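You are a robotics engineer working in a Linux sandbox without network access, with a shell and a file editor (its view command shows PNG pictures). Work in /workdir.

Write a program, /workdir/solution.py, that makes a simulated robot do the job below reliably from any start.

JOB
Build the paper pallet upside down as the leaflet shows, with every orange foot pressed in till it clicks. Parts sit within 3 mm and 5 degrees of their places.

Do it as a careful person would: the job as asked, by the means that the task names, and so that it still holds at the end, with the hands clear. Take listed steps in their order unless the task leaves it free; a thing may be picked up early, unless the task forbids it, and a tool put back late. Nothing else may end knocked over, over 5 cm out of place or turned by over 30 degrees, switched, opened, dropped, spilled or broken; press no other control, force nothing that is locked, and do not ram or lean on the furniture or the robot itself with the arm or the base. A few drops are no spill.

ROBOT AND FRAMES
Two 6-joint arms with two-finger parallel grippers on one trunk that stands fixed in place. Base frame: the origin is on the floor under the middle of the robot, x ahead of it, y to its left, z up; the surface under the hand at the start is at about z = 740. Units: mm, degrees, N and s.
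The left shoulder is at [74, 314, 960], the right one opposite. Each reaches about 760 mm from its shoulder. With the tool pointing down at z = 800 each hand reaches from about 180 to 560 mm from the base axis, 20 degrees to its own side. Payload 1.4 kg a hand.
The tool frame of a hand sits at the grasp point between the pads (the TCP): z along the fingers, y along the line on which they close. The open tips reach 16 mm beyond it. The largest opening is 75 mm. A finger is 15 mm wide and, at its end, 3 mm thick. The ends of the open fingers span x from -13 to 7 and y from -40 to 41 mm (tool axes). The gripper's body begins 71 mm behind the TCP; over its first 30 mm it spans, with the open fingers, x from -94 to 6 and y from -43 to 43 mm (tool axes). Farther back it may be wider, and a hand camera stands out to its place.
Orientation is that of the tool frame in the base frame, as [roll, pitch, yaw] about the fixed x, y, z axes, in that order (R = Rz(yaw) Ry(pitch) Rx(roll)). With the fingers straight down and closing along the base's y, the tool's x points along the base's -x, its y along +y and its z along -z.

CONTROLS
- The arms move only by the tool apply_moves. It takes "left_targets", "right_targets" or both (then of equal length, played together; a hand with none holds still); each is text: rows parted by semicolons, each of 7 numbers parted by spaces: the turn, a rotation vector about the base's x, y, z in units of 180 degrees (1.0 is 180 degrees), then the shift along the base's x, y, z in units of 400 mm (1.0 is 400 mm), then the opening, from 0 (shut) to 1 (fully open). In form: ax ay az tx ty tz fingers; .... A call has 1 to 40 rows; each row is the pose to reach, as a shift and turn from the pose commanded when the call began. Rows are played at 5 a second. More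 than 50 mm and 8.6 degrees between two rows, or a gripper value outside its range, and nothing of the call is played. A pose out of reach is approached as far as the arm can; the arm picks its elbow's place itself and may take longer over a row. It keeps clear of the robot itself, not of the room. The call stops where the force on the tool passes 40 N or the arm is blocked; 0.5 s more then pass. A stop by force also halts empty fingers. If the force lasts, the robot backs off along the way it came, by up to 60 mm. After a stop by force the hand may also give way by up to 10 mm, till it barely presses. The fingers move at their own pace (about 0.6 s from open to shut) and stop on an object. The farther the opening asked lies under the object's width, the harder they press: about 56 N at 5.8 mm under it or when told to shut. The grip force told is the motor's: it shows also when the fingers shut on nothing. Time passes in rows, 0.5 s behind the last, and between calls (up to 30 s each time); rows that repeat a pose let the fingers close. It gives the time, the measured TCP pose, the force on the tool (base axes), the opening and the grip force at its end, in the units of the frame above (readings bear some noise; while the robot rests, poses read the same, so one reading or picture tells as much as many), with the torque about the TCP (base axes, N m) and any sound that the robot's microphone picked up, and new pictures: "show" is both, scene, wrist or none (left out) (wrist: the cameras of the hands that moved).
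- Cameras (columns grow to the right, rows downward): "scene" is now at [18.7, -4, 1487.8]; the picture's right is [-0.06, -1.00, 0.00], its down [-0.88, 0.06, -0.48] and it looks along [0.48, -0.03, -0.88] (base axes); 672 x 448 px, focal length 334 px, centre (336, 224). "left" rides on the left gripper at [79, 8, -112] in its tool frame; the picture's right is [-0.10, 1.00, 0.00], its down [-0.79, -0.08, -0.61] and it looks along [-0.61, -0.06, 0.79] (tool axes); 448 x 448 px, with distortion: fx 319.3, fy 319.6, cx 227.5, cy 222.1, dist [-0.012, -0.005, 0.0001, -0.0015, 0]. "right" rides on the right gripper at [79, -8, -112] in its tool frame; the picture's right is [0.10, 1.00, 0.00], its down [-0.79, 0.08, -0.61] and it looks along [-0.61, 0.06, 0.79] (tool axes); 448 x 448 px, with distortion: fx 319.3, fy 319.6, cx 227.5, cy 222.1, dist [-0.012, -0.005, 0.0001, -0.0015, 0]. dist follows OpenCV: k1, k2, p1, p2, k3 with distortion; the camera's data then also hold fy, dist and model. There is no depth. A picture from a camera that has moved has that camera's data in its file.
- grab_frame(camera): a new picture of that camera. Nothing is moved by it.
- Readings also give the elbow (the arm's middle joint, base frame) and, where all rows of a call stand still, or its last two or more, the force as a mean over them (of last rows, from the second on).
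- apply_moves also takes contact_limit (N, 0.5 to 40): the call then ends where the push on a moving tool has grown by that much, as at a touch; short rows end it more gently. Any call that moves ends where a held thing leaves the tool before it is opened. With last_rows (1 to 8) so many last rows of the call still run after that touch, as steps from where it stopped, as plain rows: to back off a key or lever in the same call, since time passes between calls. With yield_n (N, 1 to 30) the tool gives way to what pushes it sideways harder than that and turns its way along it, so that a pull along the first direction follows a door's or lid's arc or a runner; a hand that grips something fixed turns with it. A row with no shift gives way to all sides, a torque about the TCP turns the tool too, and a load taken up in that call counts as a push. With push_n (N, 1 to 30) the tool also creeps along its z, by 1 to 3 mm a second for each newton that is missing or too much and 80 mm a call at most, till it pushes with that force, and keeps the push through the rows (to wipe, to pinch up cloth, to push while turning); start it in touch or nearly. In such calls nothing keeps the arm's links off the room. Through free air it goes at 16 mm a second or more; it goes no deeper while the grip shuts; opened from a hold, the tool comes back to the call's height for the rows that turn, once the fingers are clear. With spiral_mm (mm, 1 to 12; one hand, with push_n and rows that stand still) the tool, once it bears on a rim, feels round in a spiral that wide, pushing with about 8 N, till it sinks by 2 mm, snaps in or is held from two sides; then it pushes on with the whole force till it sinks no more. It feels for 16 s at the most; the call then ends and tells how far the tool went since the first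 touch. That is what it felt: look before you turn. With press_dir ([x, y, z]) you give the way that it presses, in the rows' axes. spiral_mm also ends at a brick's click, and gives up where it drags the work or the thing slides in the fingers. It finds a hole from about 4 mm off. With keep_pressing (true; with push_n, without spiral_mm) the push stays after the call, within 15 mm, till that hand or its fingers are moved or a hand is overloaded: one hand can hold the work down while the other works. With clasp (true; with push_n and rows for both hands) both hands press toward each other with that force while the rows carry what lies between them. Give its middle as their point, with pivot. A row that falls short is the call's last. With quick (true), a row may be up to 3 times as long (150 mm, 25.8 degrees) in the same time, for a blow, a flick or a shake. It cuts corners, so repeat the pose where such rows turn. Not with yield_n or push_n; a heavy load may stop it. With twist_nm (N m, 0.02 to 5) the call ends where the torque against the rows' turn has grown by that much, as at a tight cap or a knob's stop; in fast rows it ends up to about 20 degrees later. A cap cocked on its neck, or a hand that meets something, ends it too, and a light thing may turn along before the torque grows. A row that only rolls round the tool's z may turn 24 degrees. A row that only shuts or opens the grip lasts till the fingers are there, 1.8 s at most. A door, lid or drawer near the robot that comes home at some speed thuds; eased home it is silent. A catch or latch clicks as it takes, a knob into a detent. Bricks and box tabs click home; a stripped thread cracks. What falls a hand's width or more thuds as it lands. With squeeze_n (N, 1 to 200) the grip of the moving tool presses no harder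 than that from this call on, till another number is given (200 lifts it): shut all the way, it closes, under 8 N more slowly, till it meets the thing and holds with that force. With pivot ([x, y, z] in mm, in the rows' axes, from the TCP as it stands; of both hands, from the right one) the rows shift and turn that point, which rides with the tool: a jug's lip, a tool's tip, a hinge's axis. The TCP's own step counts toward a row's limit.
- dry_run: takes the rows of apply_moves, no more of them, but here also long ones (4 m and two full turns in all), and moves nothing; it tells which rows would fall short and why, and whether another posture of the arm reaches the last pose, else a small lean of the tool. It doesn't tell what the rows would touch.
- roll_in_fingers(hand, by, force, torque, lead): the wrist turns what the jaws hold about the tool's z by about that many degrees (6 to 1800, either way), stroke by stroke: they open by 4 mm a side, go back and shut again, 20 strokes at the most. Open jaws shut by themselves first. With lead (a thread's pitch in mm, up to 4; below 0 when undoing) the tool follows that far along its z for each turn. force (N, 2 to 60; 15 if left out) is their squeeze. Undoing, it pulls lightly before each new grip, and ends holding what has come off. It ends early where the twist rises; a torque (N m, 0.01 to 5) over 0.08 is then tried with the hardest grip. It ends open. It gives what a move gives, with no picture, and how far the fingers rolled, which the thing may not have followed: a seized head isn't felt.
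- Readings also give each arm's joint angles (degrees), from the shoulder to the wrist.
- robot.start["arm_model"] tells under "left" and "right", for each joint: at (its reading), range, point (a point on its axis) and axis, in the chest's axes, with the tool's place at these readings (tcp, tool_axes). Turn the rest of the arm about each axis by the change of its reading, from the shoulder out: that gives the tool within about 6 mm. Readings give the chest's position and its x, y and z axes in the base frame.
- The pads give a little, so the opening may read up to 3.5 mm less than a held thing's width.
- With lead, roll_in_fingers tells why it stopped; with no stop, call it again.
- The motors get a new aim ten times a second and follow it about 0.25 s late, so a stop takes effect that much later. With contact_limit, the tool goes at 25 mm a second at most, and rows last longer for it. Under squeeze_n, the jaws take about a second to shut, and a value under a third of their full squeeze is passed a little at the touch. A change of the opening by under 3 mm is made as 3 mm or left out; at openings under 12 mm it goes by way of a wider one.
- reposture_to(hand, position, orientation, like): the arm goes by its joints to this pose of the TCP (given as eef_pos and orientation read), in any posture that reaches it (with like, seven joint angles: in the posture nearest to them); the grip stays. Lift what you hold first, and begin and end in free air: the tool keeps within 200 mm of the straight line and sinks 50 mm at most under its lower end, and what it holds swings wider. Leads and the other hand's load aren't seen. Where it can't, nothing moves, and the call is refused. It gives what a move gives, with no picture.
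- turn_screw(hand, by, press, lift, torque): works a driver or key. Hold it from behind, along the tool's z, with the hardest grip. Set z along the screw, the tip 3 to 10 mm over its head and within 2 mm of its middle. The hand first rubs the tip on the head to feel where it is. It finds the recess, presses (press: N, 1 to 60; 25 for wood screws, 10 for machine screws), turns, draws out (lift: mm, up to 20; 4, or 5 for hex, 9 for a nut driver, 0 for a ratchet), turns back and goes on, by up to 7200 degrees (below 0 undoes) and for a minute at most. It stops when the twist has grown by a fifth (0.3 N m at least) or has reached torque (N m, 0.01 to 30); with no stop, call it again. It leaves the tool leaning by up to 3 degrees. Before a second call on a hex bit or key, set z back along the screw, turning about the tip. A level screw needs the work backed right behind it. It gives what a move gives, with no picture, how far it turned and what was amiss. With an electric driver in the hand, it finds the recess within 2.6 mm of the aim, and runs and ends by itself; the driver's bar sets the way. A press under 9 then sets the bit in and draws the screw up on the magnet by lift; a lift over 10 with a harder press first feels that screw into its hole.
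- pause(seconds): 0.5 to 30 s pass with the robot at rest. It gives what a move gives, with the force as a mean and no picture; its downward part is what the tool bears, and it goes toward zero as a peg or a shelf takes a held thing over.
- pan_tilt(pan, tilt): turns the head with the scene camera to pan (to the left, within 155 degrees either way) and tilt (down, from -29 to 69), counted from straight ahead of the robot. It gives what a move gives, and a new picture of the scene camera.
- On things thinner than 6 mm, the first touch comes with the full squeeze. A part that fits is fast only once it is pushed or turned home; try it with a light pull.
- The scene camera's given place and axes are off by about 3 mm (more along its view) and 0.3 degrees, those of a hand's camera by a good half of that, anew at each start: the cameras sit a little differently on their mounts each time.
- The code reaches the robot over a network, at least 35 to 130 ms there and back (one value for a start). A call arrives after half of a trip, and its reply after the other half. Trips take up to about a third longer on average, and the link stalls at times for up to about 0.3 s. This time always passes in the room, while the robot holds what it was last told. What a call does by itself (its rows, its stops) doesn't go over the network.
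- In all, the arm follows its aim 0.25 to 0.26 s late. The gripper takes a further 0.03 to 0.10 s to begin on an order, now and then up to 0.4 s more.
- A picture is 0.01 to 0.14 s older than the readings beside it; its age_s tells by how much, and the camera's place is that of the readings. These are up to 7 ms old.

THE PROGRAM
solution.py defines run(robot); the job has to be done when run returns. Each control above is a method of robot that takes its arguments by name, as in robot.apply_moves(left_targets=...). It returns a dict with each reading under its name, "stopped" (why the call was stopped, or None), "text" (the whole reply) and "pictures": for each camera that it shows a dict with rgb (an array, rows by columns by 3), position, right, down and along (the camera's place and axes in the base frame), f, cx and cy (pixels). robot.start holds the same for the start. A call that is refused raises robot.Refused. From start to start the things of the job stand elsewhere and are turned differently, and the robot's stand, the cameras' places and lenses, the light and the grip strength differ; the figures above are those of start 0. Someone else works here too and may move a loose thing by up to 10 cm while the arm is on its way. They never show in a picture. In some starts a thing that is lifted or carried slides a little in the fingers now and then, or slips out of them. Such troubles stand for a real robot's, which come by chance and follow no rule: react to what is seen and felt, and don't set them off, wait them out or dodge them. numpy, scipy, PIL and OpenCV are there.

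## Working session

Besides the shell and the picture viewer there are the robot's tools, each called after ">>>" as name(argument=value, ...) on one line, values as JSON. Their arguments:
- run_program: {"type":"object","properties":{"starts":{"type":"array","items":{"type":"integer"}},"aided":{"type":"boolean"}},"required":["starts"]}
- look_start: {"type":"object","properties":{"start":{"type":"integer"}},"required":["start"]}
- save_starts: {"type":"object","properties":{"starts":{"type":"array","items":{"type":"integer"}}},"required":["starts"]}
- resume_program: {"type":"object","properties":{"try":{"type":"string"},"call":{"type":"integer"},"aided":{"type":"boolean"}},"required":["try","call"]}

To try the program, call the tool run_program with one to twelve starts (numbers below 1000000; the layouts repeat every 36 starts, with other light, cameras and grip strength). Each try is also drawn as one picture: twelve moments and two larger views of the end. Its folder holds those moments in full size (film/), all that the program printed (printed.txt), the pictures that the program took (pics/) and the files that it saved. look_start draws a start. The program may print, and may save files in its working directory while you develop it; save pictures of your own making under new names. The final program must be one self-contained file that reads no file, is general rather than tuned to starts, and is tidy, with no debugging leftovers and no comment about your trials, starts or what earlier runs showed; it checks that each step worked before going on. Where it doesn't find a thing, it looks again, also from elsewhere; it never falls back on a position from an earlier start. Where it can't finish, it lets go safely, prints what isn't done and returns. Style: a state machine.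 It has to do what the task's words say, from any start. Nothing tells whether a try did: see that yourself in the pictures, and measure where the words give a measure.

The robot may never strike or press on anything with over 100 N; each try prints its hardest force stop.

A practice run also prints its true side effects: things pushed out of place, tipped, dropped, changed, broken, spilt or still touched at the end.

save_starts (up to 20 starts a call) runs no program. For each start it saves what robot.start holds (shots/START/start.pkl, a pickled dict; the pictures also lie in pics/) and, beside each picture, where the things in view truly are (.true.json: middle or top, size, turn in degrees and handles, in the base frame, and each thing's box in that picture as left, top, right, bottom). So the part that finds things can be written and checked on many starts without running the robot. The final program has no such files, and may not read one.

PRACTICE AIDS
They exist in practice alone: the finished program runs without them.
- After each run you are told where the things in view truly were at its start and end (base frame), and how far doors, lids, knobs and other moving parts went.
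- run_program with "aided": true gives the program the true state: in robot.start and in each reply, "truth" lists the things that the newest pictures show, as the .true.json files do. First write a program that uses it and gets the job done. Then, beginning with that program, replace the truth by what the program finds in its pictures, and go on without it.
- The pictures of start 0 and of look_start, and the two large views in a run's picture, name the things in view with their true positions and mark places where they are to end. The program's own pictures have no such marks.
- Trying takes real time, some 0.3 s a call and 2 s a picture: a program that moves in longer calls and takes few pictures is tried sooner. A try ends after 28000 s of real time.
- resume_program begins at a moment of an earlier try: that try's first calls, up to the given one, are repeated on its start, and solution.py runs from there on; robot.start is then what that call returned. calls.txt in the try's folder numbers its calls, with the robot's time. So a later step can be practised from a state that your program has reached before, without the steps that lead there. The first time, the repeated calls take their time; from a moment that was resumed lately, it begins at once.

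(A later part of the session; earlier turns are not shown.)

>>> run_program(starts=[408,409,410,411,412,413,414,415,416,417,418,419], aided=false)

```text
start 408: the program ran to its end; ended at 1108 s after 568 calls; force stops 0; side effects: none; picture: runs/068_start408/film.png
truly, at the start (base frame, mm): pallet deck middle [409.0, 78.0, 750.0], turned -90.0 degrees; pallet core middle [485.0, 414.0, 770.0], turned 100.0 degrees; pallet core middle [232.0, 334.0, 770.0], turned 64.0 degrees; pallet core middle [289.0, 552.0, 770.0], turned 10.0 degrees; pallet core middle [412.0, 403.0, 770.0], turned -151.0 degrees; pallet core middle [460.0, 620.0, 770.0], turned -62.0 degrees; pallet core middle [370.0, 548.0, 770.0], turned 54.0 degrees; pallet runner middle [467.0, -198.0, 748.0], turned -89.0 degrees; pallet runner middle [450.0, -292.0, 748.0], turned -92.0 degrees; pallet runner middle [547.0, -383.0, 748.0], turned 89.0 degrees; pallet foot middle [622.0, 92.0, 761.0], turned -132.0 degrees; pallet foot middle [602.0, 374.0, 761.0], turned 136.0 degrees; pallet foot middle [457.0, 332.0, 761.0], turned 76.0 degrees; pallet foot middle [675.0, 467.0, 761.0], turned -88.0 degrees; pallet foot middle [312.0, 461.0, 761.0], turned -10.0 degrees; pallet foot middle [483.0, 504.0, 761.0], turned 133.0 degrees
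truly, at the end (base frame, mm): pallet deck middle [409.0, 78.0, 750.0], turned -90.0 degrees; pallet core middle [520.0, -82.0, 780.0], turned -57.0 degrees; pallet runner middle [410.0, 239.0, 812.0], turned -90.0 degrees; pallet runner middle [410.0, 79.0, 812.0], turned -90.0 degrees; pallet runner middle [410.0, -82.0, 812.0], turned 90.0 degrees; pallet foot middle [299.0, 238.0, 791.0], turned 105.0 degrees; pallet foot middle [299.0, -82.0, 791.0], turned 96.0 degrees; pallet foot middle [299.0, 78.0, 791.0], turned 107.0 degrees; pallet foot middle [519.0, -82.0, 791.0], turned 121.0 degrees; pallet foot middle [519.0, 238.0, 791.0], turned 124.0 degrees; pallet foot middle [519.0, 78.0, 791.0], turned 144.0 degrees
The pallet is built, and all six feet clicked.

start 409: the program ran to its end; ended at 1280 s after 667 calls; force stops 0; side effects: none; picture: runs/068_start409/film.png
truly, at the start (base frame, mm): pallet deck middle [475.0, -30.0, 750.0], turned -90.0 degrees; pallet core middle [397.0, 411.0, 770.0], turned -84.0 degrees; pallet core middle [755.0, 394.0, 770.0], turned -30.0 degrees; pallet core middle [282.0, 151.0, 770.0], turned -4.0 degrees; pallet core middle [343.0, 221.0, 770.0], turned 71.0 degrees; pallet core middle [396.0, 322.0, 770.0], turned -137.0 degrees; pallet core middle [655.0, 517.0, 770.0], turned -82.0 degrees; pallet runner middle [493.0, -299.0, 748.0], turned -90.0 degrees; pallet runner middle [457.0, -401.0, 748.0], turned -89.0 degrees; pallet runner middle [513.0, -487.0, 748.0], turned 88.0 degrees; pallet foot middle [499.0, 225.0, 761.0], turned -38.0 degrees; pallet foot middle [511.0, 411.0, 761.0], turned 55.0 degrees; pallet foot middle [467.0, 473.0, 761.0], turned -111.0 degrees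; pallet foot middle [691.0, 218.0, 761.0], turned -8.0 degrees; pallet foot middle [671.0, 308.0, 761.0], turned 102.0 degrees; pallet foot middle [550.0, 345.0, 761.0], turned 68.0 degrees
truly, at the end (base frame, mm): pallet deck middle [474.0, -29.0, 750.0], turned -90.0 degrees; pallet core middle [585.0, -28.0, 780.0], turned -40.0 degrees; pallet runner middle [475.0, -29.0, 812.0], turned -89.0 degrees; pallet runner middle [475.0, -189.0, 812.0], turned -90.0 degrees; pallet runner middle [475.0, 131.0, 812.0], turned 90.0 degrees; pallet foot middle [364.0, 131.0, 791.0], turned 92.0 degrees; pallet foot middle [364.0, -29.0, 791.0], turned -153.0 degrees; pallet foot middle [584.0, 131.0, 791.0], turned -130.0 degrees; pallet foot middle [585.0, -189.0, 791.0], turned -4.0 degrees; pallet foot middle [584.0, -29.0, 791.0], turned 127.0 degrees; pallet foot middle [365.0, -189.0, 791.0], turned 84.0 degrees
Trouble: a core does not go in
The pallet is built, and all six feet clicked.

start 410: the program ran to its end; ended at 1160 s after 594 calls; force stops 0; side effects: none; picture: runs/068_start410/film.png
truly, at the start (base frame, mm): pallet deck middle [475.0, -80.0, 750.0], turned -90.0 degrees; pallet core middle [270.0, 61.0, 770.0], turned -72.0 degrees; pallet core middle [443.0, 335.0, 770.0], turned -83.0 degrees; pallet core middle [298.0, 368.0, 770.0], turned 91.0 degrees; pallet core middle [468.0, 184.0, 770.0], turned 170.0 degrees; pallet core middle [369.0, 329.0, 770.0], turned 19.0 degrees; pallet core middle [545.0, 236.0, 770.0], turned -91.0 degrees; pallet runner middle [451.0, -353.0, 748.0], turned -90.0 degrees; pallet runner middle [558.0, -588.0, 748.0], turned -61.0 degrees; pallet runner middle [561.0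, -443.0, 748.0], turned 90.0 degrees; pallet foot middle [361.0, 195.0, 761.0], turned -115.0 degrees; pallet foot middle [484.0, 479.0, 761.0], turned -106.0 degrees; pallet foot middle [530.0, 319.0, 761.0], turned 133.0 degrees; pallet foot middle [670.0, 200.0, 761.0], turned -118.0 degrees; pallet foot middle [682.0, 297.0, 761.0], turned 15.0 degrees; pallet foot middle [761.0, 372.0, 761.0], turned -10.0 degrees
truly, at the end (base frame, mm): pallet deck middle [476.0, -80.0, 750.0], turned -90.0 degrees; pallet core middle [587.0, 80.0, 780.0], turned 140.0 degrees; pallet core middle [586.0, -80.0, 780.0], turned -154.0 degrees; pallet runner middle [477.0, -80.0, 812.0], turned -90.0 degrees; pallet runner middle [476.0, -240.0, 812.0], turned -90.0 degrees; pallet runner middle [477.0, 79.0, 812.0], turned 90.0 degrees; pallet foot middle [366.0, -80.0, 791.0], turned 104.0 degrees; pallet foot middle [366.0, 80.0, 791.0], turned 86.0 degrees; pallet foot middle [586.0, 80.0, 791.0], turned -2.0 degrees; pallet foot middle [586.0, -80.0, 791.0], turned 178.0 degrees; pallet foot middle [366.0, -240.0, 791.0], turned 146.0 degrees; pallet foot middle [586.0, -240.0, 791.0], turned -58.0 degrees
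Trouble: a foot does not go in
The pallet is built, and all six feet clicked.

start 411: the program ran to its end; ended at 1178 s after 596 calls; force stops 0; side effects: none; picture: runs/068_start411/film.png
truly, at the start (base frame, mm): pallet deck middle [452.0, -12.0, 750.0], turned 5.0 degrees; pallet core middle [248.0, 449.0, 770.0], turned -92.0 degrees; pallet core middle [506.0, 221.0, 770.0], turned 63.0 degrees; pallet core middle [246.0, 380.0, 770.0], turned -54.0 degrees; pallet core middle [475.0, 293.0, 770.0], turned 11.0 degrees; pallet core middle [467.0, 401.0, 770.0], turned -135.0 degrees; pallet core middle [283.0, 269.0, 770.0], turned -101.0 degrees; pallet runner middle [406.0, -295.0, 748.0], turned -86.0 degrees; pallet runner middle [425.0, -381.0, 748.0], turned -90.0 degrees; pallet runner middle [415.0, -533.0, 748.0], turned -121.0 degrees; pallet foot middle [361.0, 385.0, 761.0], turned 112.0 degrees; pallet foot middle [503.0, 466.0, 761.0], turned -74.0 degrees; pallet foot middle [361.0, 245.0, 761.0], turned 126.0 degrees; pallet foot middle [640.0, 249.0, 761.0], turned -3.0 degrees; pallet foot middle [586.0, 341.0, 781.0], turned -78.0 degrees; pallet foot middle [671.0, 397.0, 761.0], turned -178.0 degrees
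truly, at the end (base frame, mm): pallet deck middle [416.0, 13.0, 750.0], turned 4.0 degrees; pallet core middle [409.0, 123.0, 780.0], turned 58.0 degrees; pallet core middle [585.0, -86.0, 780.0], turned 97.0 degrees; pallet core middle [569.0, 134.0, 780.0], turned 30.0 degrees; pallet core middle [424.0, -97.0, 780.0], turned 117.0 degrees; pallet runner middle [257.0, 1.0, 812.0], turned 4.0 degrees; pallet runner middle [416.0, 13.0, 812.0], turned 4.0 degrees; pallet runner middle [577.0, 24.0, 812.0], turned 4.0 degrees; pallet foot middle [265.0, -109.0, 791.0], turned 105.0 degrees; pallet foot middle [249.0, 110.0, 791.0], turned 148.0 degrees; pallet foot middle [425.0, -97.0, 791.0], turned 85.0 degrees; pallet foot middle [568.0, 134.0, 791.0], turned 179.0 degrees; pallet foot middle [408.0, 122.0, 791.0], turned -109.0 degrees; pallet foot middle [584.0, -85.0, 791.0], turned 46.0 degrees
The pallet is built, and all six feet clicked.

start 412: the program ran to its end; ended at 1060 s after 523 calls; force stops 0; side effects: none; picture: runs/068_start412/film.png
truly, at the start (base frame, mm): pallet deck middle [491.0, 19.0, 750.0], turned -84.0 degrees; pallet core middle [355.0, 293.0, 770.0], turned 102.0 degrees; pallet core middle [542.0, 387.0, 770.0], turned 87.0 degrees; pallet core middle [366.0, 409.0, 770.0], turned -22.0 degrees; pallet core middle [284.0, 452.0, 770.0], turned 79.0 degrees; pallet core middle [270.0, 232.0, 770.0], turned -63.0 degrees; pallet core middle [280.0, 374.0, 770.0], turned -87.0 degrees; pallet runner middle [425.0, -242.0, 748.0], turned -90.0 degrees; pallet runner middle [425.0, -323.0, 748.0], turned -87.0 degrees; pallet runner middle [539.0, -425.0, 748.0], turned -95.0 degrees; pallet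 foot middle [550.0, 485.0, 761.0], turned -124.0 degrees; pallet foot middle [450.0, 309.0, 761.0], turned 113.0 degrees; pallet foot middle [437.0, 421.0, 781.0], turned -84.0 degrees; pallet foot middle [730.0, 336.0, 761.0], turned -92.0 degrees; pallet foot middle [449.0, 532.0, 761.0], turned 69.0 degrees; pallet foot middle [623.0, 330.0, 761.0], turned -140.0 degrees
truly, at the end (base frame, mm): pallet deck middle [491.0, 20.0, 750.0], turned -84.0 degrees; pallet core middle [616.0, -128.0, 780.0], turned -163.0 degrees; pallet core middle [601.0, 31.0, 780.0], turned 156.0 degrees; pallet runner middle [492.0, 19.0, 812.0], turned -84.0 degrees; pallet runner middle [506.0, -139.0, 812.0], turned -84.0 degrees; pallet runner middle [474.0, 179.0, 812.0], turned -84.0 degrees; pallet foot middle [398.0, -151.0, 791.0], turned 114.0 degrees; pallet foot middle [584.0, 190.0, 791.0], turned 144.0 degrees; pallet foot middle [365.0, 168.0, 791.0], turned -120.0 degrees; pallet foot middle [617.0, -128.0, 791.0], turned 100.0 degrees; pallet foot middle [381.0, 8.0, 791.0], turned -99.0 degrees; pallet foot middle [600.0, 31.0, 791.0], turned -114.0 degrees
Trouble: a foot does not sit in its place
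Trouble: a foot does not sit in its place
The pallet is built, and all six feet clicked.

start 413: the program ran to its end; ended at 1014 s after 521 calls; force stops 0; side effects: none; picture: runs/068_start413/film.png
truly, at the start (base frame, mm): pallet deck middle [447.0, 52.0, 750.0], turned -5.0 degrees; pallet core middle [470.0, 335.0, 770.0], turned -90.0 degrees; pallet core middle [223.0, 294.0, 770.0], turned -98.0 degrees; pallet core middle [298.0, 533.0, 770.0], turned -16.0 degrees; pallet core middle [391.0, 292.0, 770.0], turned -111.0 degrees; pallet core middle [521.0, 409.0, 770.0], turned 9.0 degrees; pallet core middle [307.0, 307.0, 770.0], turned -62.0 degrees; pallet runner middle [466.0, -168.0, 748.0], turned -92.0 degrees; pallet runner middle [472.0, -332.0, 748.0], turned -81.0 degrees; pallet foot middle [337.0, 415.0, 761.0], turned 94.0 degrees; pallet foot middle [634.0, 323.0, 761.0], turned 158.0 degrees; pallet foot middle [425.0, 551.0, 761.0], turned -75.0 degrees; pallet foot middle [648.0, 454.0, 761.0], turned -123.0 degrees; pallet foot middle [579.0, 322.0, 761.0], turned -8.0 degrees; pallet foot middle [499.0, 482.0, 761.0], turned 164.0 degrees
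truly, at the end (base frame, mm): pallet deck middle [414.0, 48.0, 750.0], turned -1.0 degrees; pallet core middle [412.0, -63.0, 780.0], turned -160.0 degrees; pallet core middle [573.0, -66.0, 780.0], turned 161.0 degrees; pallet core middle [416.0, 158.0, 780.0], turned 120.0 degrees; pallet core middle [577.0, 154.0, 780.0], turned -42.0 degrees; pallet runner middle [575.0, 45.0, 812.0], turned 179.0 degrees; pallet runner middle [415.0, 48.0, 812.0], turned -1.0 degrees; pallet runner middle [255.0, 50.0, 812.0], turned 179.0 degrees; pallet foot middle [577.0, 154.0, 791.0], turned 139.0 degrees; pallet foot middle [417.0, 158.0, 791.0], turned 85.0 degrees; pallet foot middle [257.0, 161.0, 791.0], turned 64.0 degrees; pallet foot middle [252.0, -59.0, 791.0], turned 59.0 degrees; pallet foot middle [572.0, -66.0, 791.0], turned 171.0 degrees; pallet foot middle [412.0, -62.0, 791.0], turned 95.0 degrees
Trouble: a core is gone from before the fingers
Trouble: the left arm stopped: stopped in row 7 (left hand): the held thing left the tool; the commanded pose is now the measured one
Trouble: a foot lies otherwise than planned
The pallet is built, and all six feet clicked.

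start 414: the program ran to its end; ended at 1046 s after 558 calls; force stops 0; side effects: none; picture: runs/068_start414/film.png
truly, at the start (base frame, mm): pallet deck middle [526.0, -91.0, 750.0], turned -87.0 degrees; pallet core middle [345.0, 199.0, 770.0], turned -169.0 degrees; pallet core middle [555.0, 341.0, 770.0], turned -84.0 degrees; pallet core middle [488.0, 447.0, 770.0], turned 178.0 degrees; pallet core middle [661.0, 286.0, 770.0], turned -73.0 degrees; pallet core middle [428.0, 193.0, 770.0], turned 85.0 degrees; pallet core middle [648.0, 183.0, 770.0], turned -93.0 degrees; pallet runner middle [540.0, -351.0, 748.0], turned -92.0 degrees; pallet runner middle [525.0, -431.0, 748.0], turned -90.0 degrees; pallet runner middle [531.0, -558.0, 748.0], turned 71.0 degrees; pallet foot middle [575.0, 452.0, 761.0], turned 175.0 degrees; pallet foot middle [353.0, 430.0, 761.0], turned -26.0 degrees; pallet foot middle [389.0, 346.0, 761.0], turned 99.0 degrees; pallet foot middle [725.0, 451.0, 761.0], turned 128.0 degrees; pallet foot middle [772.0, 206.0, 761.0], turned 96.0 degrees; pallet foot middle [504.0, 211.0, 761.0], turned 146.0 degrees
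truly, at the end (base frame, mm): pallet deck middle [490.0, -86.0, 750.0], turned -88.0 degrees; pallet core middle [385.0, -250.0, 780.0], turned -170.0 degrees; pallet core middle [595.0, 77.0, 780.0], turned 137.0 degrees; pallet core middle [600.0, -82.0, 780.0], turned -107.0 degrees; pallet core middle [605.0, -243.0, 780.0], turned 145.0 degrees; pallet runner middle [496.0, -247.0, 812.0], turned -88.0 degrees; pallet runner middle [490.0, -85.0, 812.0], turned -88.0 degrees; pallet runner middle [485.0, 73.0, 812.0], turned 92.0 degrees; pallet foot middle [595.0, 77.0, 791.0], turned 123.0 degrees; pallet foot middle [380.0, -90.0, 791.0], turned 121.0 degrees; pallet foot middle [385.0, -250.0, 791.0], turned 26.0 degrees; pallet foot middle [605.0, -243.0, 791.0], turned 8.0 degrees; pallet foot middle [770.0, 187.0, 760.0], turned -160.0 degrees; pallet foot middle [375.0, 70.0, 791.0], turned 60.0 degrees
Trouble: a runner is gone from before the fingers
Trouble: the left arm stopped: stopped in row 7 (left hand): the held thing left the tool; the commanded pose is now the measured one
Trouble: the fingers missed a foot
Not done: 1 of the foot parts not in place

start 415: the program ran to its end; ended at 1020 s after 529 calls; force stops 0; side effects: none; picture: runs/068_start415/film.png
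truly, at the start (base frame, mm): pallet deck middle [473.0, -93.0, 750.0], turned -88.0 degrees; pallet core middle [555.0, 369.0, 770.0], turned 76.0 degrees; pallet core middle [355.0, 301.0, 770.0], turned 178.0 degrees; pallet core middle [275.0, 352.0, 770.0], turned 118.0 degrees; pallet core middle [345.0, 426.0, 770.0], turned 82.0 degrees; pallet core middle [671.0, 66.0, 770.0], turned -179.0 degrees; pallet core middle [332.0, 185.0, 770.0], turned 101.0 degrees; pallet runner middle [441.0, -347.0, 748.0], turned -90.0 degrees; pallet runner middle [542.0, -434.0, 748.0], turned -88.0 degrees; pallet runner middle [550.0, -527.0, 748.0], turned -93.0 degrees; pallet foot middle [427.0, 200.0, 761.0], turned -21.0 degrees; pallet foot middle [626.0, 286.0, 761.0], turned 61.0 degrees; pallet foot middle [655.0, 453.0, 761.0], turned -172.0 degrees; pallet foot middle [579.0, 172.0, 781.0], turned -107.0 degrees; pallet foot middle [762.0, 357.0, 761.0], turned 155.0 degrees; pallet foot middle [446.0, 327.0, 761.0], turned -54.0 degrees
truly, at the end (base frame, mm): pallet deck middle [472.0, -93.0, 750.0], turned -88.0 degrees; pallet core middle [578.0, 71.0, 780.0], turned 48.0 degrees; pallet core middle [586.0, -249.0, 780.0], turned -73.0 degrees; pallet core middle [583.0, -89.0, 780.0], turned 164.0 degrees; pallet runner middle [468.0, 67.0, 812.0], turned -88.0 degrees; pallet runner middle [473.0, -93.0, 812.0], turned -88.0 degrees; pallet runner middle [476.0, -253.0, 812.0], turned -88.0 degrees; pallet foot middle [587.0, -249.0, 791.0], turned 5.0 degrees; pallet foot middle [362.0, -96.0, 791.0], turned -179.0 degrees; pallet foot middle [577.0, 71.0, 791.0], turned 146.0 degrees; pallet foot middle [357.0, 64.0, 791.0], turned -131.0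 degrees; pallet foot middle [800.0, 378.0, 761.0], turned 41.0 degrees; pallet foot middle [367.0, -256.0, 791.0], turned 114.0 degrees
Trouble: a core is gone from before the fingers
Trouble: the left arm stopped: stopped in row 6 (left hand): the held thing left the tool; the commanded pose is now the measured one
Trouble: the fingers missed a foot
Not done: 1 of the foot parts not in place

start 416: the program ran to its end; ended at 1153 s after 595 calls; force stops 0; side effects: none; picture: runs/068_start416/film.png
truly, at the start (base frame, mm): pallet deck middle [333.0, -87.0, 750.0], turned -88.0 degrees; pallet core middle [210.0, 242.0, 770.0], turned 25.0 degrees; pallet core middle [224.0, 317.0, 770.0], turned -86.0 degrees; pallet core middle [547.0, 329.0, 770.0], turned -131.0 degrees; pallet core middle [370.0, 466.0, 770.0], turned -48.0 degrees; pallet core middle [298.0, 299.0, 770.0], turned 28.0 degrees; pallet core middle [278.0, 472.0, 770.0], turned -110.0 degrees; pallet runner middle [348.0, -345.0, 748.0], turned -92.0 degrees; pallet runner middle [358.0, -433.0, 748.0], turned -94.0 degrees; pallet runner middle [359.0, -569.0, 748.0], turned -92.0 degrees; pallet foot middle [295.0, 221.0, 761.0], turned 150.0 degrees; pallet foot middle [424.0, 299.0, 761.0], turned -6.0 degrees; pallet foot middle [443.0, 394.0, 761.0], turned 118.0 degrees; pallet foot middle [494.0, 228.0, 761.0], turned -103.0 degrees; pallet foot middle [567.0, 133.0, 761.0], turned 88.0 degrees; pallet foot middle [666.0, 378.0, 761.0], turned 1.0 degrees
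truly, at the end (base frame, mm): pallet deck middle [333.0, -87.0, 750.0], turned -88.0 degrees; pallet core middle [229.0, -250.0, 780.0], turned 4.0 degrees; pallet core middle [449.0, -242.0, 780.0], turned -72.0 degrees; pallet core middle [443.0, -82.0, 780.0], turned -180.0 degrees; pallet runner middle [334.0, -87.0, 812.0], turned -87.0 degrees; pallet runner middle [328.0, 73.0, 812.0], turned -88.0 degrees; pallet runner middle [339.0, -246.0, 812.0], turned -88.0 degrees; pallet foot middle [223.0, -91.0, 791.0], turned -16.0 degrees; pallet foot middle [217.0, 69.0, 791.0], turned 124.0 degrees; pallet foot middle [437.0, 77.0, 791.0], turned 103.0 degrees; pallet foot middle [449.0, -243.0, 791.0], turned -35.0 degrees; pallet foot middle [652.0, 107.0, 761.0], turned -178.0 degrees; pallet foot middle [229.0, -251.0, 791.0], turned 127.0 degrees
Trouble: the right arm stopped: stopped in row 7 (right hand): the held thing left the tool; the commanded pose is now the measured one
Not done: 1 of the foot parts not in place

start 417: the program ran to its end; ended at 970 s after 531 calls; force stops 0; side effects: none; picture: runs/068_start417/film.png
truly, at the start (base frame, mm): pallet deck middle [366.0, -92.0, 750.0], turned -88.0 degrees; pallet core middle [212.0, 180.0, 770.0], turned 68.0 degrees; pallet core middle [371.0, 273.0, 770.0], turned 60.0 degrees; pallet core middle [460.0, 230.0, 770.0], turned -14.0 degrees; pallet core middle [326.0, 197.0, 770.0], turned -34.0 degrees; pallet core middle [555.0, 445.0, 770.0], turned -101.0 degrees; pallet core middle [633.0, 370.0, 770.0], turned 31.0 degrees; pallet runner middle [376.0, -352.0, 748.0], turned -90.0 degrees; pallet runner middle [375.0, -431.0, 748.0], turned -90.0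 degrees; pallet runner middle [362.0, -542.0, 748.0], turned 75.0 degrees; pallet foot middle [364.0, 438.0, 761.0], turned -129.0 degrees; pallet foot middle [595.0, 276.0, 761.0], turned 71.0 degrees; pallet foot middle [595.0, 174.0, 761.0], turned 30.0 degrees; pallet foot middle [593.0, 85.0, 761.0], turned 25.0 degrees; pallet foot middle [474.0, 341.0, 761.0], turned 100.0 degrees; pallet foot middle [226.0, 483.0, 761.0], turned 101.0 degrees
truly, at the end (base frame, mm): pallet deck middle [366.0, -92.0, 750.0], turned -88.0 degrees; pallet core middle [261.0, -255.0, 780.0], turned 47.0 degrees; pallet core middle [473.0, 71.0, 780.0], turned 22.0 degrees; pallet core middle [476.0, -89.0, 780.0], turned -161.0 degrees; pallet core middle [481.0, -250.0, 780.0], turned -64.0 degrees; pallet runner middle [367.0, -93.0, 812.0], turned -88.0 degrees; pallet runner middle [363.0, 68.0, 812.0], turned -89.0 degrees; pallet runner middle [371.0, -253.0, 812.0], turned 92.0 degrees; pallet foot middle [252.0, 65.0, 791.0], turned 139.0 degrees; pallet foot middle [261.0, -255.0, 791.0], turned 12.0 degrees; pallet foot middle [481.0, -249.0, 791.0], turned 32.0 degrees; pallet foot middle [476.0, -89.0, 791.0], turned 117.0 degrees; pallet foot middle [472.0, 71.0, 791.0], turned 159.0 degrees; pallet foot middle [256.0, -95.0, 791.0], turned -14.0 degrees
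Trouble: a runner is gone from before the fingers
Trouble: a foot does not sit in its place
Trouble: a foot does not sit in its place
The pallet is built, and all six feet clicked.

start 418: the program ran to its end; ended at 1006 s after 520 calls; force stops 0; side effects: none; picture: runs/068_start418/film.png
truly, at the start (base frame, mm): pallet deck middle [390.0, -23.0, 750.0], turned -91.0 degrees; pallet core middle [333.0, 395.0, 770.0], turned -74.0 degrees; pallet core middle [379.0, 233.0, 770.0], turned -82.0 degrees; pallet core middle [292.0, 322.0, 770.0], turned 178.0 degrees; pallet core middle [413.0, 504.0, 770.0], turned -103.0 degrees; pallet core middle [358.0, 303.0, 770.0], turned 2.0 degrees; pallet core middle [580.0, 474.0, 770.0], turned 115.0 degrees; pallet runner middle [392.0, -295.0, 748.0], turned -89.0 degrees; pallet runner middle [425.0, -381.0, 748.0], turned -90.0 degrees; pallet foot middle [627.0, 237.0, 761.0], turned -1.0 degrees; pallet foot middle [581.0, 332.0, 761.0], turned 29.0 degrees; pallet foot middle [526.0, 252.0, 761.0], turned 104.0 degrees; pallet foot middle [458.0, 267.0, 761.0], turned 97.0 degrees; pallet foot middle [432.0, 441.0, 761.0], turned 98.0 degrees; pallet foot middle [290.0, 517.0, 761.0], turned 125.0 degrees
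truly, at the end (base frame, mm): pallet deck middle [390.0, -22.0, 750.0], turned -91.0 degrees; pallet core middle [500.0, -24.0, 780.0], turned 156.0 degrees; pallet runner middle [387.0, -182.0, 812.0], turned -91.0 degrees; pallet runner middle [390.0, -23.0, 812.0], turned -91.0 degrees; pallet runner middle [393.0, 138.0, 812.0], turned 89.0 degrees; pallet foot middle [503.0, 136.0, 791.0], turned -169.0 degrees; pallet foot middle [283.0, 139.0, 791.0], turned 108.0 degrees; pallet foot middle [500.0, -24.0, 791.0], turned 89.0 degrees; pallet foot middle [280.0, -21.0, 791.0], turned 64.0 degrees; pallet foot middle [278.0, -181.0, 791.0], turned 82.0 degrees; pallet foot middle [498.0, -184.0, 791.0], turned 109.0 degrees
The pallet is built, and all six feet clicked.

start 419: the program ran to its end; ended at 1085 s after 547 calls; force stops 0; side effects: none; picture: runs/068_start419/film.png
truly, at the start (base frame, mm): pallet deck middle [453.0, 0.0, 750.0], turned 177.0 degrees; pallet core middle [275.0, 249.0, 770.0], turned 121.0 degrees; pallet core middle [286.0, 342.0, 770.0], turned -9.0 degrees; pallet core middle [398.0, 503.0, 770.0], turned 5.0 degrees; pallet core middle [421.0, 375.0, 770.0], turned 174.0 degrees; pallet core middle [368.0, 306.0, 770.0], turned -89.0 degrees; pallet core middle [624.0, 208.0, 770.0], turned 74.0 degrees; pallet runner middle [548.0, -305.0, 748.0], turned -90.0 degrees; pallet runner middle [424.0, -388.0, 748.0], turned -89.0 degrees; pallet runner middle [410.0, -504.0, 748.0], turned -101.0 degrees; pallet foot middle [277.0, 470.0, 761.0], turned -148.0 degrees; pallet foot middle [467.0, 246.0, 761.0], turned 113.0 degrees; pallet foot middle [672.0, 425.0, 761.0], turned 112.0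 degrees; pallet foot middle [548.0, 464.0, 761.0], turned -37.0 degrees; pallet foot middle [523.0, 351.0, 761.0], turned 82.0 degrees; pallet foot middle [636.0, 314.0, 761.0], turned -53.0 degrees
truly, at the end (base frame, mm): pallet deck middle [418.0, -11.0, 750.0], turned 175.0 degrees; pallet core middle [428.0, 99.0, 780.0], turned -11.0 degrees; pallet core middle [408.0, -120.0, 780.0], turned -65.0 degrees; pallet core middle [588.0, 84.0, 780.0], turned -173.0 degrees; pallet core middle [249.0, -107.0, 780.0], turned 38.0 degrees; pallet core middle [568.0, -136.0, 780.0], turned 19.0 degrees; pallet runner middle [578.0, -26.0, 812.0], turned -5.0 degrees; pallet runner middle [259.0, 3.0, 812.0], turned -5.0 degrees; pallet runner middle [418.0, -11.0, 812.0], turned -5.0 degrees; pallet foot middle [428.0, 98.0, 791.0], turned 59.0 degrees; pallet foot middle [249.0, -106.0, 791.0], turned -49.0 degrees; pallet foot middle [567.0, -135.0, 791.0], turned 86.0 degrees; pallet foot middle [269.0, 113.0, 791.0], turned 70.0 degrees; pallet foot middle [408.0, -121.0, 791.0], turned 65.0 degrees; pallet foot middle [587.0, 84.0, 791.0], turned -177.0 degrees
Trouble: a core is gone from before the fingers
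The pallet is built, and all six feet clicked.
```

```bash
cd /workdir; for s in 414 415 416; do echo == $s; ls runs/068_start$s; cat runs/068_start$s/printed.txt; wc -l runs/068_start$s/calls.txt; ls runs/068_start$s/pics | wc -l; done; head -5 runs/068_start414/calls.txt | cut -c1-250
```

```text
== 414
calls.txt
film
film.png
pics
printed.txt
solution.py
Trouble: a runner is gone from before the fingers
Trouble: the left arm stopped: stopped in row 7 (left hand): the held thing left the tool; the commanded pose is now the measured one
Trouble: the fingers missed a foot
Not done: 1 of the foot parts not in place
558 runs/068_start414/calls.txt
442
== 415
calls.txt
film
film.png
pics
printed.txt
solution.py
Trouble: a core is gone from before the fingers
Trouble: the left arm stopped: stopped in row 6 (left hand): the held thing left the tool; the commanded pose is now the measured one
Trouble: the fingers missed a foot
Not done: 1 of the foot parts not in place
529 runs/068_start415/calls.txt
426
== 416
calls.txt
film
film.png
pics
printed.txt
solution.py
Trouble: the right arm stopped: stopped in row 7 (right hand): the held thing left the tool; the commanded pose is now the measured one
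Not done: 1 of the foot parts not in place
595 runs/068_start416/calls.txt
488
1 2.1 s apply_moves
2 5.9 s apply_moves
3 7.1 s pan_tilt
4 7.1 s grab_frame
5 13.7 s apply_moves
```

```bash
cd /workdir && cat src/j_job.py
```

```text
# --------------------------------------------------------------------- job

MOST_TRANSFERS, MOST_MISHAPS, MOST_SEARCHES, MOST_PULLS, MOST_PRESSES = 80, 30, 4, 5, 4
HEAD_POSES = [dict(pan=0, tilt=58), dict(pan=-20, tilt=52), dict(pan=20, tilt=52)]


class Job:
    """The state machine: each state does one step, checks it, and gives the next state."""

    def __init__(self, robot):
        self.troubles = (Mishap, robot.Refused, ValueError, cv2.error)
        self.link, self.world = Link(robot), World()
        self.hands = [Hand(self.link, side, self.world) for side in SIDES]
        self.planner = Planner(self.hands, self.world)
        self.transfer = self.failed = None
        self.uncalibrated = list(self.hands)
        self.transfers = self.mishaps = self.searches = self.pulls = 0

    def run(self):
        state = self.prepare
        while state:
            say("==", state.__name__)  #DEV
            checkpoint(self, state)  #DEV
            try:
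                state = state()
            except self.troubles as trouble:
                print("Trouble:", trouble)
                say("TROUBLE", trouble, *[_tb.format_exc()] * (not isinstance(trouble, Mishap)))  #DEV
                self.failed, self.mishaps = state, self.mishaps + 1
                spare = MOST_MISHAPS - self.mishaps
                state = self.recover if spare > 0 else self.give_up if spare > -3 else self.report

    def prepare(self):
        """Takes the arms out of the scene camera's view and turns the head to the table."""
        for hand in self.hands:
            hand.follow([PARKED], rest=2)
        self.link.call("pan_tilt", **HEAD_POSES[0])
        return self.survey

    def survey(self):
        """With both arms out of the way, sees where everything lies."""
        for hand in self.hands:
            hand.park()
        if not self.world.update(self.link.view("scene"), [hand.held for hand in self.hands]):
            self.link.call("pan_tilt", **HEAD_POSES[(self.mishaps + 1) % len(HEAD_POSES)])
            raise Mishap("the deck is not to be seen")
        compare_world(self.world)  #DEV
        if any(hand.held for hand in self.hands):
            return self.set_aside
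        return self.calibrate if self.uncalibrated else self.plan

    def search(self):
        """Looks again from elsewhere for the parts that are missing or seem out of reach."""
        world = self.world
        self.searches += 1
        for part in world.loose():
            world.forget(part)
        del world.doubted[::2]
        for slot in world.slots:
            slot.seen_empty = False
        for head in HEAD_POSES[::-1]:
            self.link.call("pan_tilt", **head)
            world.update(self.link.view("scene"), [])
        for hand in self.hands:
            if any(map(world.missing, STEPS)):
                hand.sweep()
        return self.plan

    def calibrate(self):
        """Learns from pictures of the deck where each hand truly is."""
        while self.uncalibrated:
            hand = self.uncalibrated[-1]
            side, hand.calibration = SIDES[hand.side], Calibration(hand.side)
            for x, y, z, yaw, pitch in ((-100, 80, 220, -20, 0), (-50, 150, 190, -70, 10), (-40, 60, 150, 10, 0)):
                hand.travel(pose(self.world.deck.place + [x, side * y, z], rot_z(side * yaw) @ rot_y(pitch) @ DOWN))
                hand.look()
            hand.park()
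            self.uncalibrated.pop()
        return self.plan

    def plan(self):
        """Chooses the next move toward filling the free slots of the earliest unfinished step."""
        slots = [slot for slot in self.world.slots if slot.part is None]
        if not slots or self.transfers >= MOST_TRANSFERS:
            return self.press
        if self.pulls < MOST_PULLS:
            self.transfer = self.planner.deck_pull()
            self.pulls += 1 if self.transfer else MOST_PULLS
            if self.transfer:
                say("PULL", self.transfer.arm.side, self.transfer.take[:3, 3], self.transfer.goal[:3, 3] - self.world.deck.place, round(self.transfer.cost, 1))  #DEV
                return self.pull if self.transfer.part is self.world.deck else self.sight
        self.transfers += 1
        self.transfer = self.planner.next_transfer([slot for slot in slots if slot.kind == slots[0].kind])
        t = self.transfer  #DEV
        if t: say("PLAN", t.part.kind, t.arm.side, t.part.place, "->", t.goal[:3, 3], "slot" if t.slot else "", "a%d l%d s%d k%d" % (t.grasp.along, t.grasp.lean, t.grasp.short, t.grasp.skew), round(t.cost, 1))  #DEV
        return self.sight if self.transfer else self.search if self.searches < MOST_SEARCHES else self.press

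    def pull(self):
        self.transfer.arm.pull(self.transfer)
        return self.survey

    def sight(self):
        """Looks at the part from close by; one that already sits in a slot stays there."""
        hand, part = self.transfer.arm, self.transfer.part
        part.failures += 1
        hand.opening = self.transfer.grasp.opening
        hand.travel(backed_off(self.transfer.take))
        hand.find(part)
        slot = self.world.slot_at(part)
        if slot and slot.holds(part):
            slot.fill(part)
            return self.survey
        return {STROKE: self.rake, HOOK: self.pull}.get(self.transfer.grasp, self.take)

    def rake(self):
        self.transfer.arm.rake(self.transfer)
        return self.survey

    def take(self):
        self.transfer.arm.take(self.transfer)
        return self.seat if self.transfer.slot else self.set_down

    def set_down(self):
        transfer = self.transfer
        transfer.arm.set_down(transfer.goal, transfer.put, transfer.grasp.opening)
        transfer.part.failures -= 1
        if transfer.grasp not in GRASPS[transfer.part.kind]:
            self.planner.fetched.append(transfer.part)
        return self.survey

    def seat(self):
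        hand, slot, part = self.transfer.arm, self.transfer.slot, self.transfer.part
        slot.seen_empty, slot.clicked, clicks = False, False, self.link.clicks
        if not hand.seat(slot, self.transfer.put):
            raise Mishap("a %s does not go in" % part.kind)
        part.at = slot.settled(part)
        hand.let_go(self.transfer.grasp.opening)
        slot.clicked = self.link.clicks > clicks
        return self.check

    def check(self):
        """Sees whether the part that was let go sits in its slot."""
        hand, slot, part = self.transfer.arm, self.transfer.slot, self.transfer.part
        hand.look()
        if not hand.inspect(part):
            self.world.forget(part)
            raise Mishap("a %s is not where it was let go" % part.kind)
        compare(hand, part)  #DEV
        if not slot.holds(part):
            raise Mishap("a %s does not sit in its place" % part.kind)
        slot.fill(part)
        return self.survey

    def press(self):
        """Presses each foot till it has clicked and borne the press; near ones first, to hold their runners down."""
        slots = [slot for slot in self.world.unpressed() if slot.presses < MOST_PRESSES]
        if not slots:
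            return self.finish
        slot = min(slots, key=lambda slot: (slot.presses, slot.out))
        slot.presses += 1
        choice = self.planner.press(slot)
        if choice:
            hand, tool = choice
            for other in self.hands:
                if other is not hand:
                    other.park()
            hand.press(slot, tool)
            say("PRESSED", slot.at[:3, 3], slot.clicked and slot.firm, slot.clicked, self.link.sounds)  #DEV
        return self.press

    def recover(self):
        """Lifts the hands clear, forgets a part that has left the fingers, and shuns the pose that failed."""
        if self.failed in (self.sight, self.take, self.rake, self.pull):
            self.transfer.arm.failed_poses.append(self.transfer.take)
        elif self.failed in (self.set_down, self.seat, self.check):
            self.transfer.arm.failed_poses.append(self.transfer.put)
        for hand in self.hands:
            if hand.held and hand.width < self.transfer.grasp.width - 9:
                self.world.forget(hand.held)
                hand.held = None
            if np.abs(hand.q - PARKED).max() > 5 and hand.tool[2, 3] < TABLE + 180:
                hand.glide(raised(hand.tool, 40))
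        holding = self.transfer and self.transfer.arm.held
        return self.set_aside if holding and self.failed != self.set_aside else self.survey

    def set_aside(self):
        """Frees a hand that still holds a part after a mishap."""
        hand, grasp = self.transfer.arm, self.transfer.grasp
        aside = self.planner.set_aside(hand, grasp)
        if aside:
            hand.set_down(aside.goal, aside.put, grasp.opening)
        else:
            hand.set_down(self.transfer.origin, self.transfer.take, grasp.opening)
        return self.survey if self.mishaps < MOST_MISHAPS else self.press

    def give_up(self):
        """Puts down what is held, and presses the feet that are in."""
        for hand in self.hands:
            if hand.held and self.failed != self.set_aside:
                return self.set_aside
            if hand.held:
                hand.unload()
        return self.press

    def finish(self):
        """Takes the hands away and looks the pallet over; what has come undone is done again."""
        for hand in self.hands:
            hand.park()
        seated = len(self.world.seated())
        self.world.update(self.link.view("scene"), [hand.held for hand in self.hands])
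        compare_world(self.world)  #DEV
        return self.plan if len(self.world.seated()) < seated and self.mishaps < MOST_MISHAPS else self.report

    def report(self):
        seated = [part.kind for part in self.world.seated()]
        lacks = ["%d of the %s parts not in place" % (COUNTS[kind] - seated.count(kind), kind)
                 for kind in STEPS if seated.count(kind) < COUNTS[kind]]
        if self.world.unpressed():
            lacks.append("%d feet not surely clicked in" % len(self.world.unpressed()))
        print("Not done: " + ", ".join(lacks) if lacks else "The pallet is built, and all six feet clicked.")


def run(robot):
    Job(robot).run()
```

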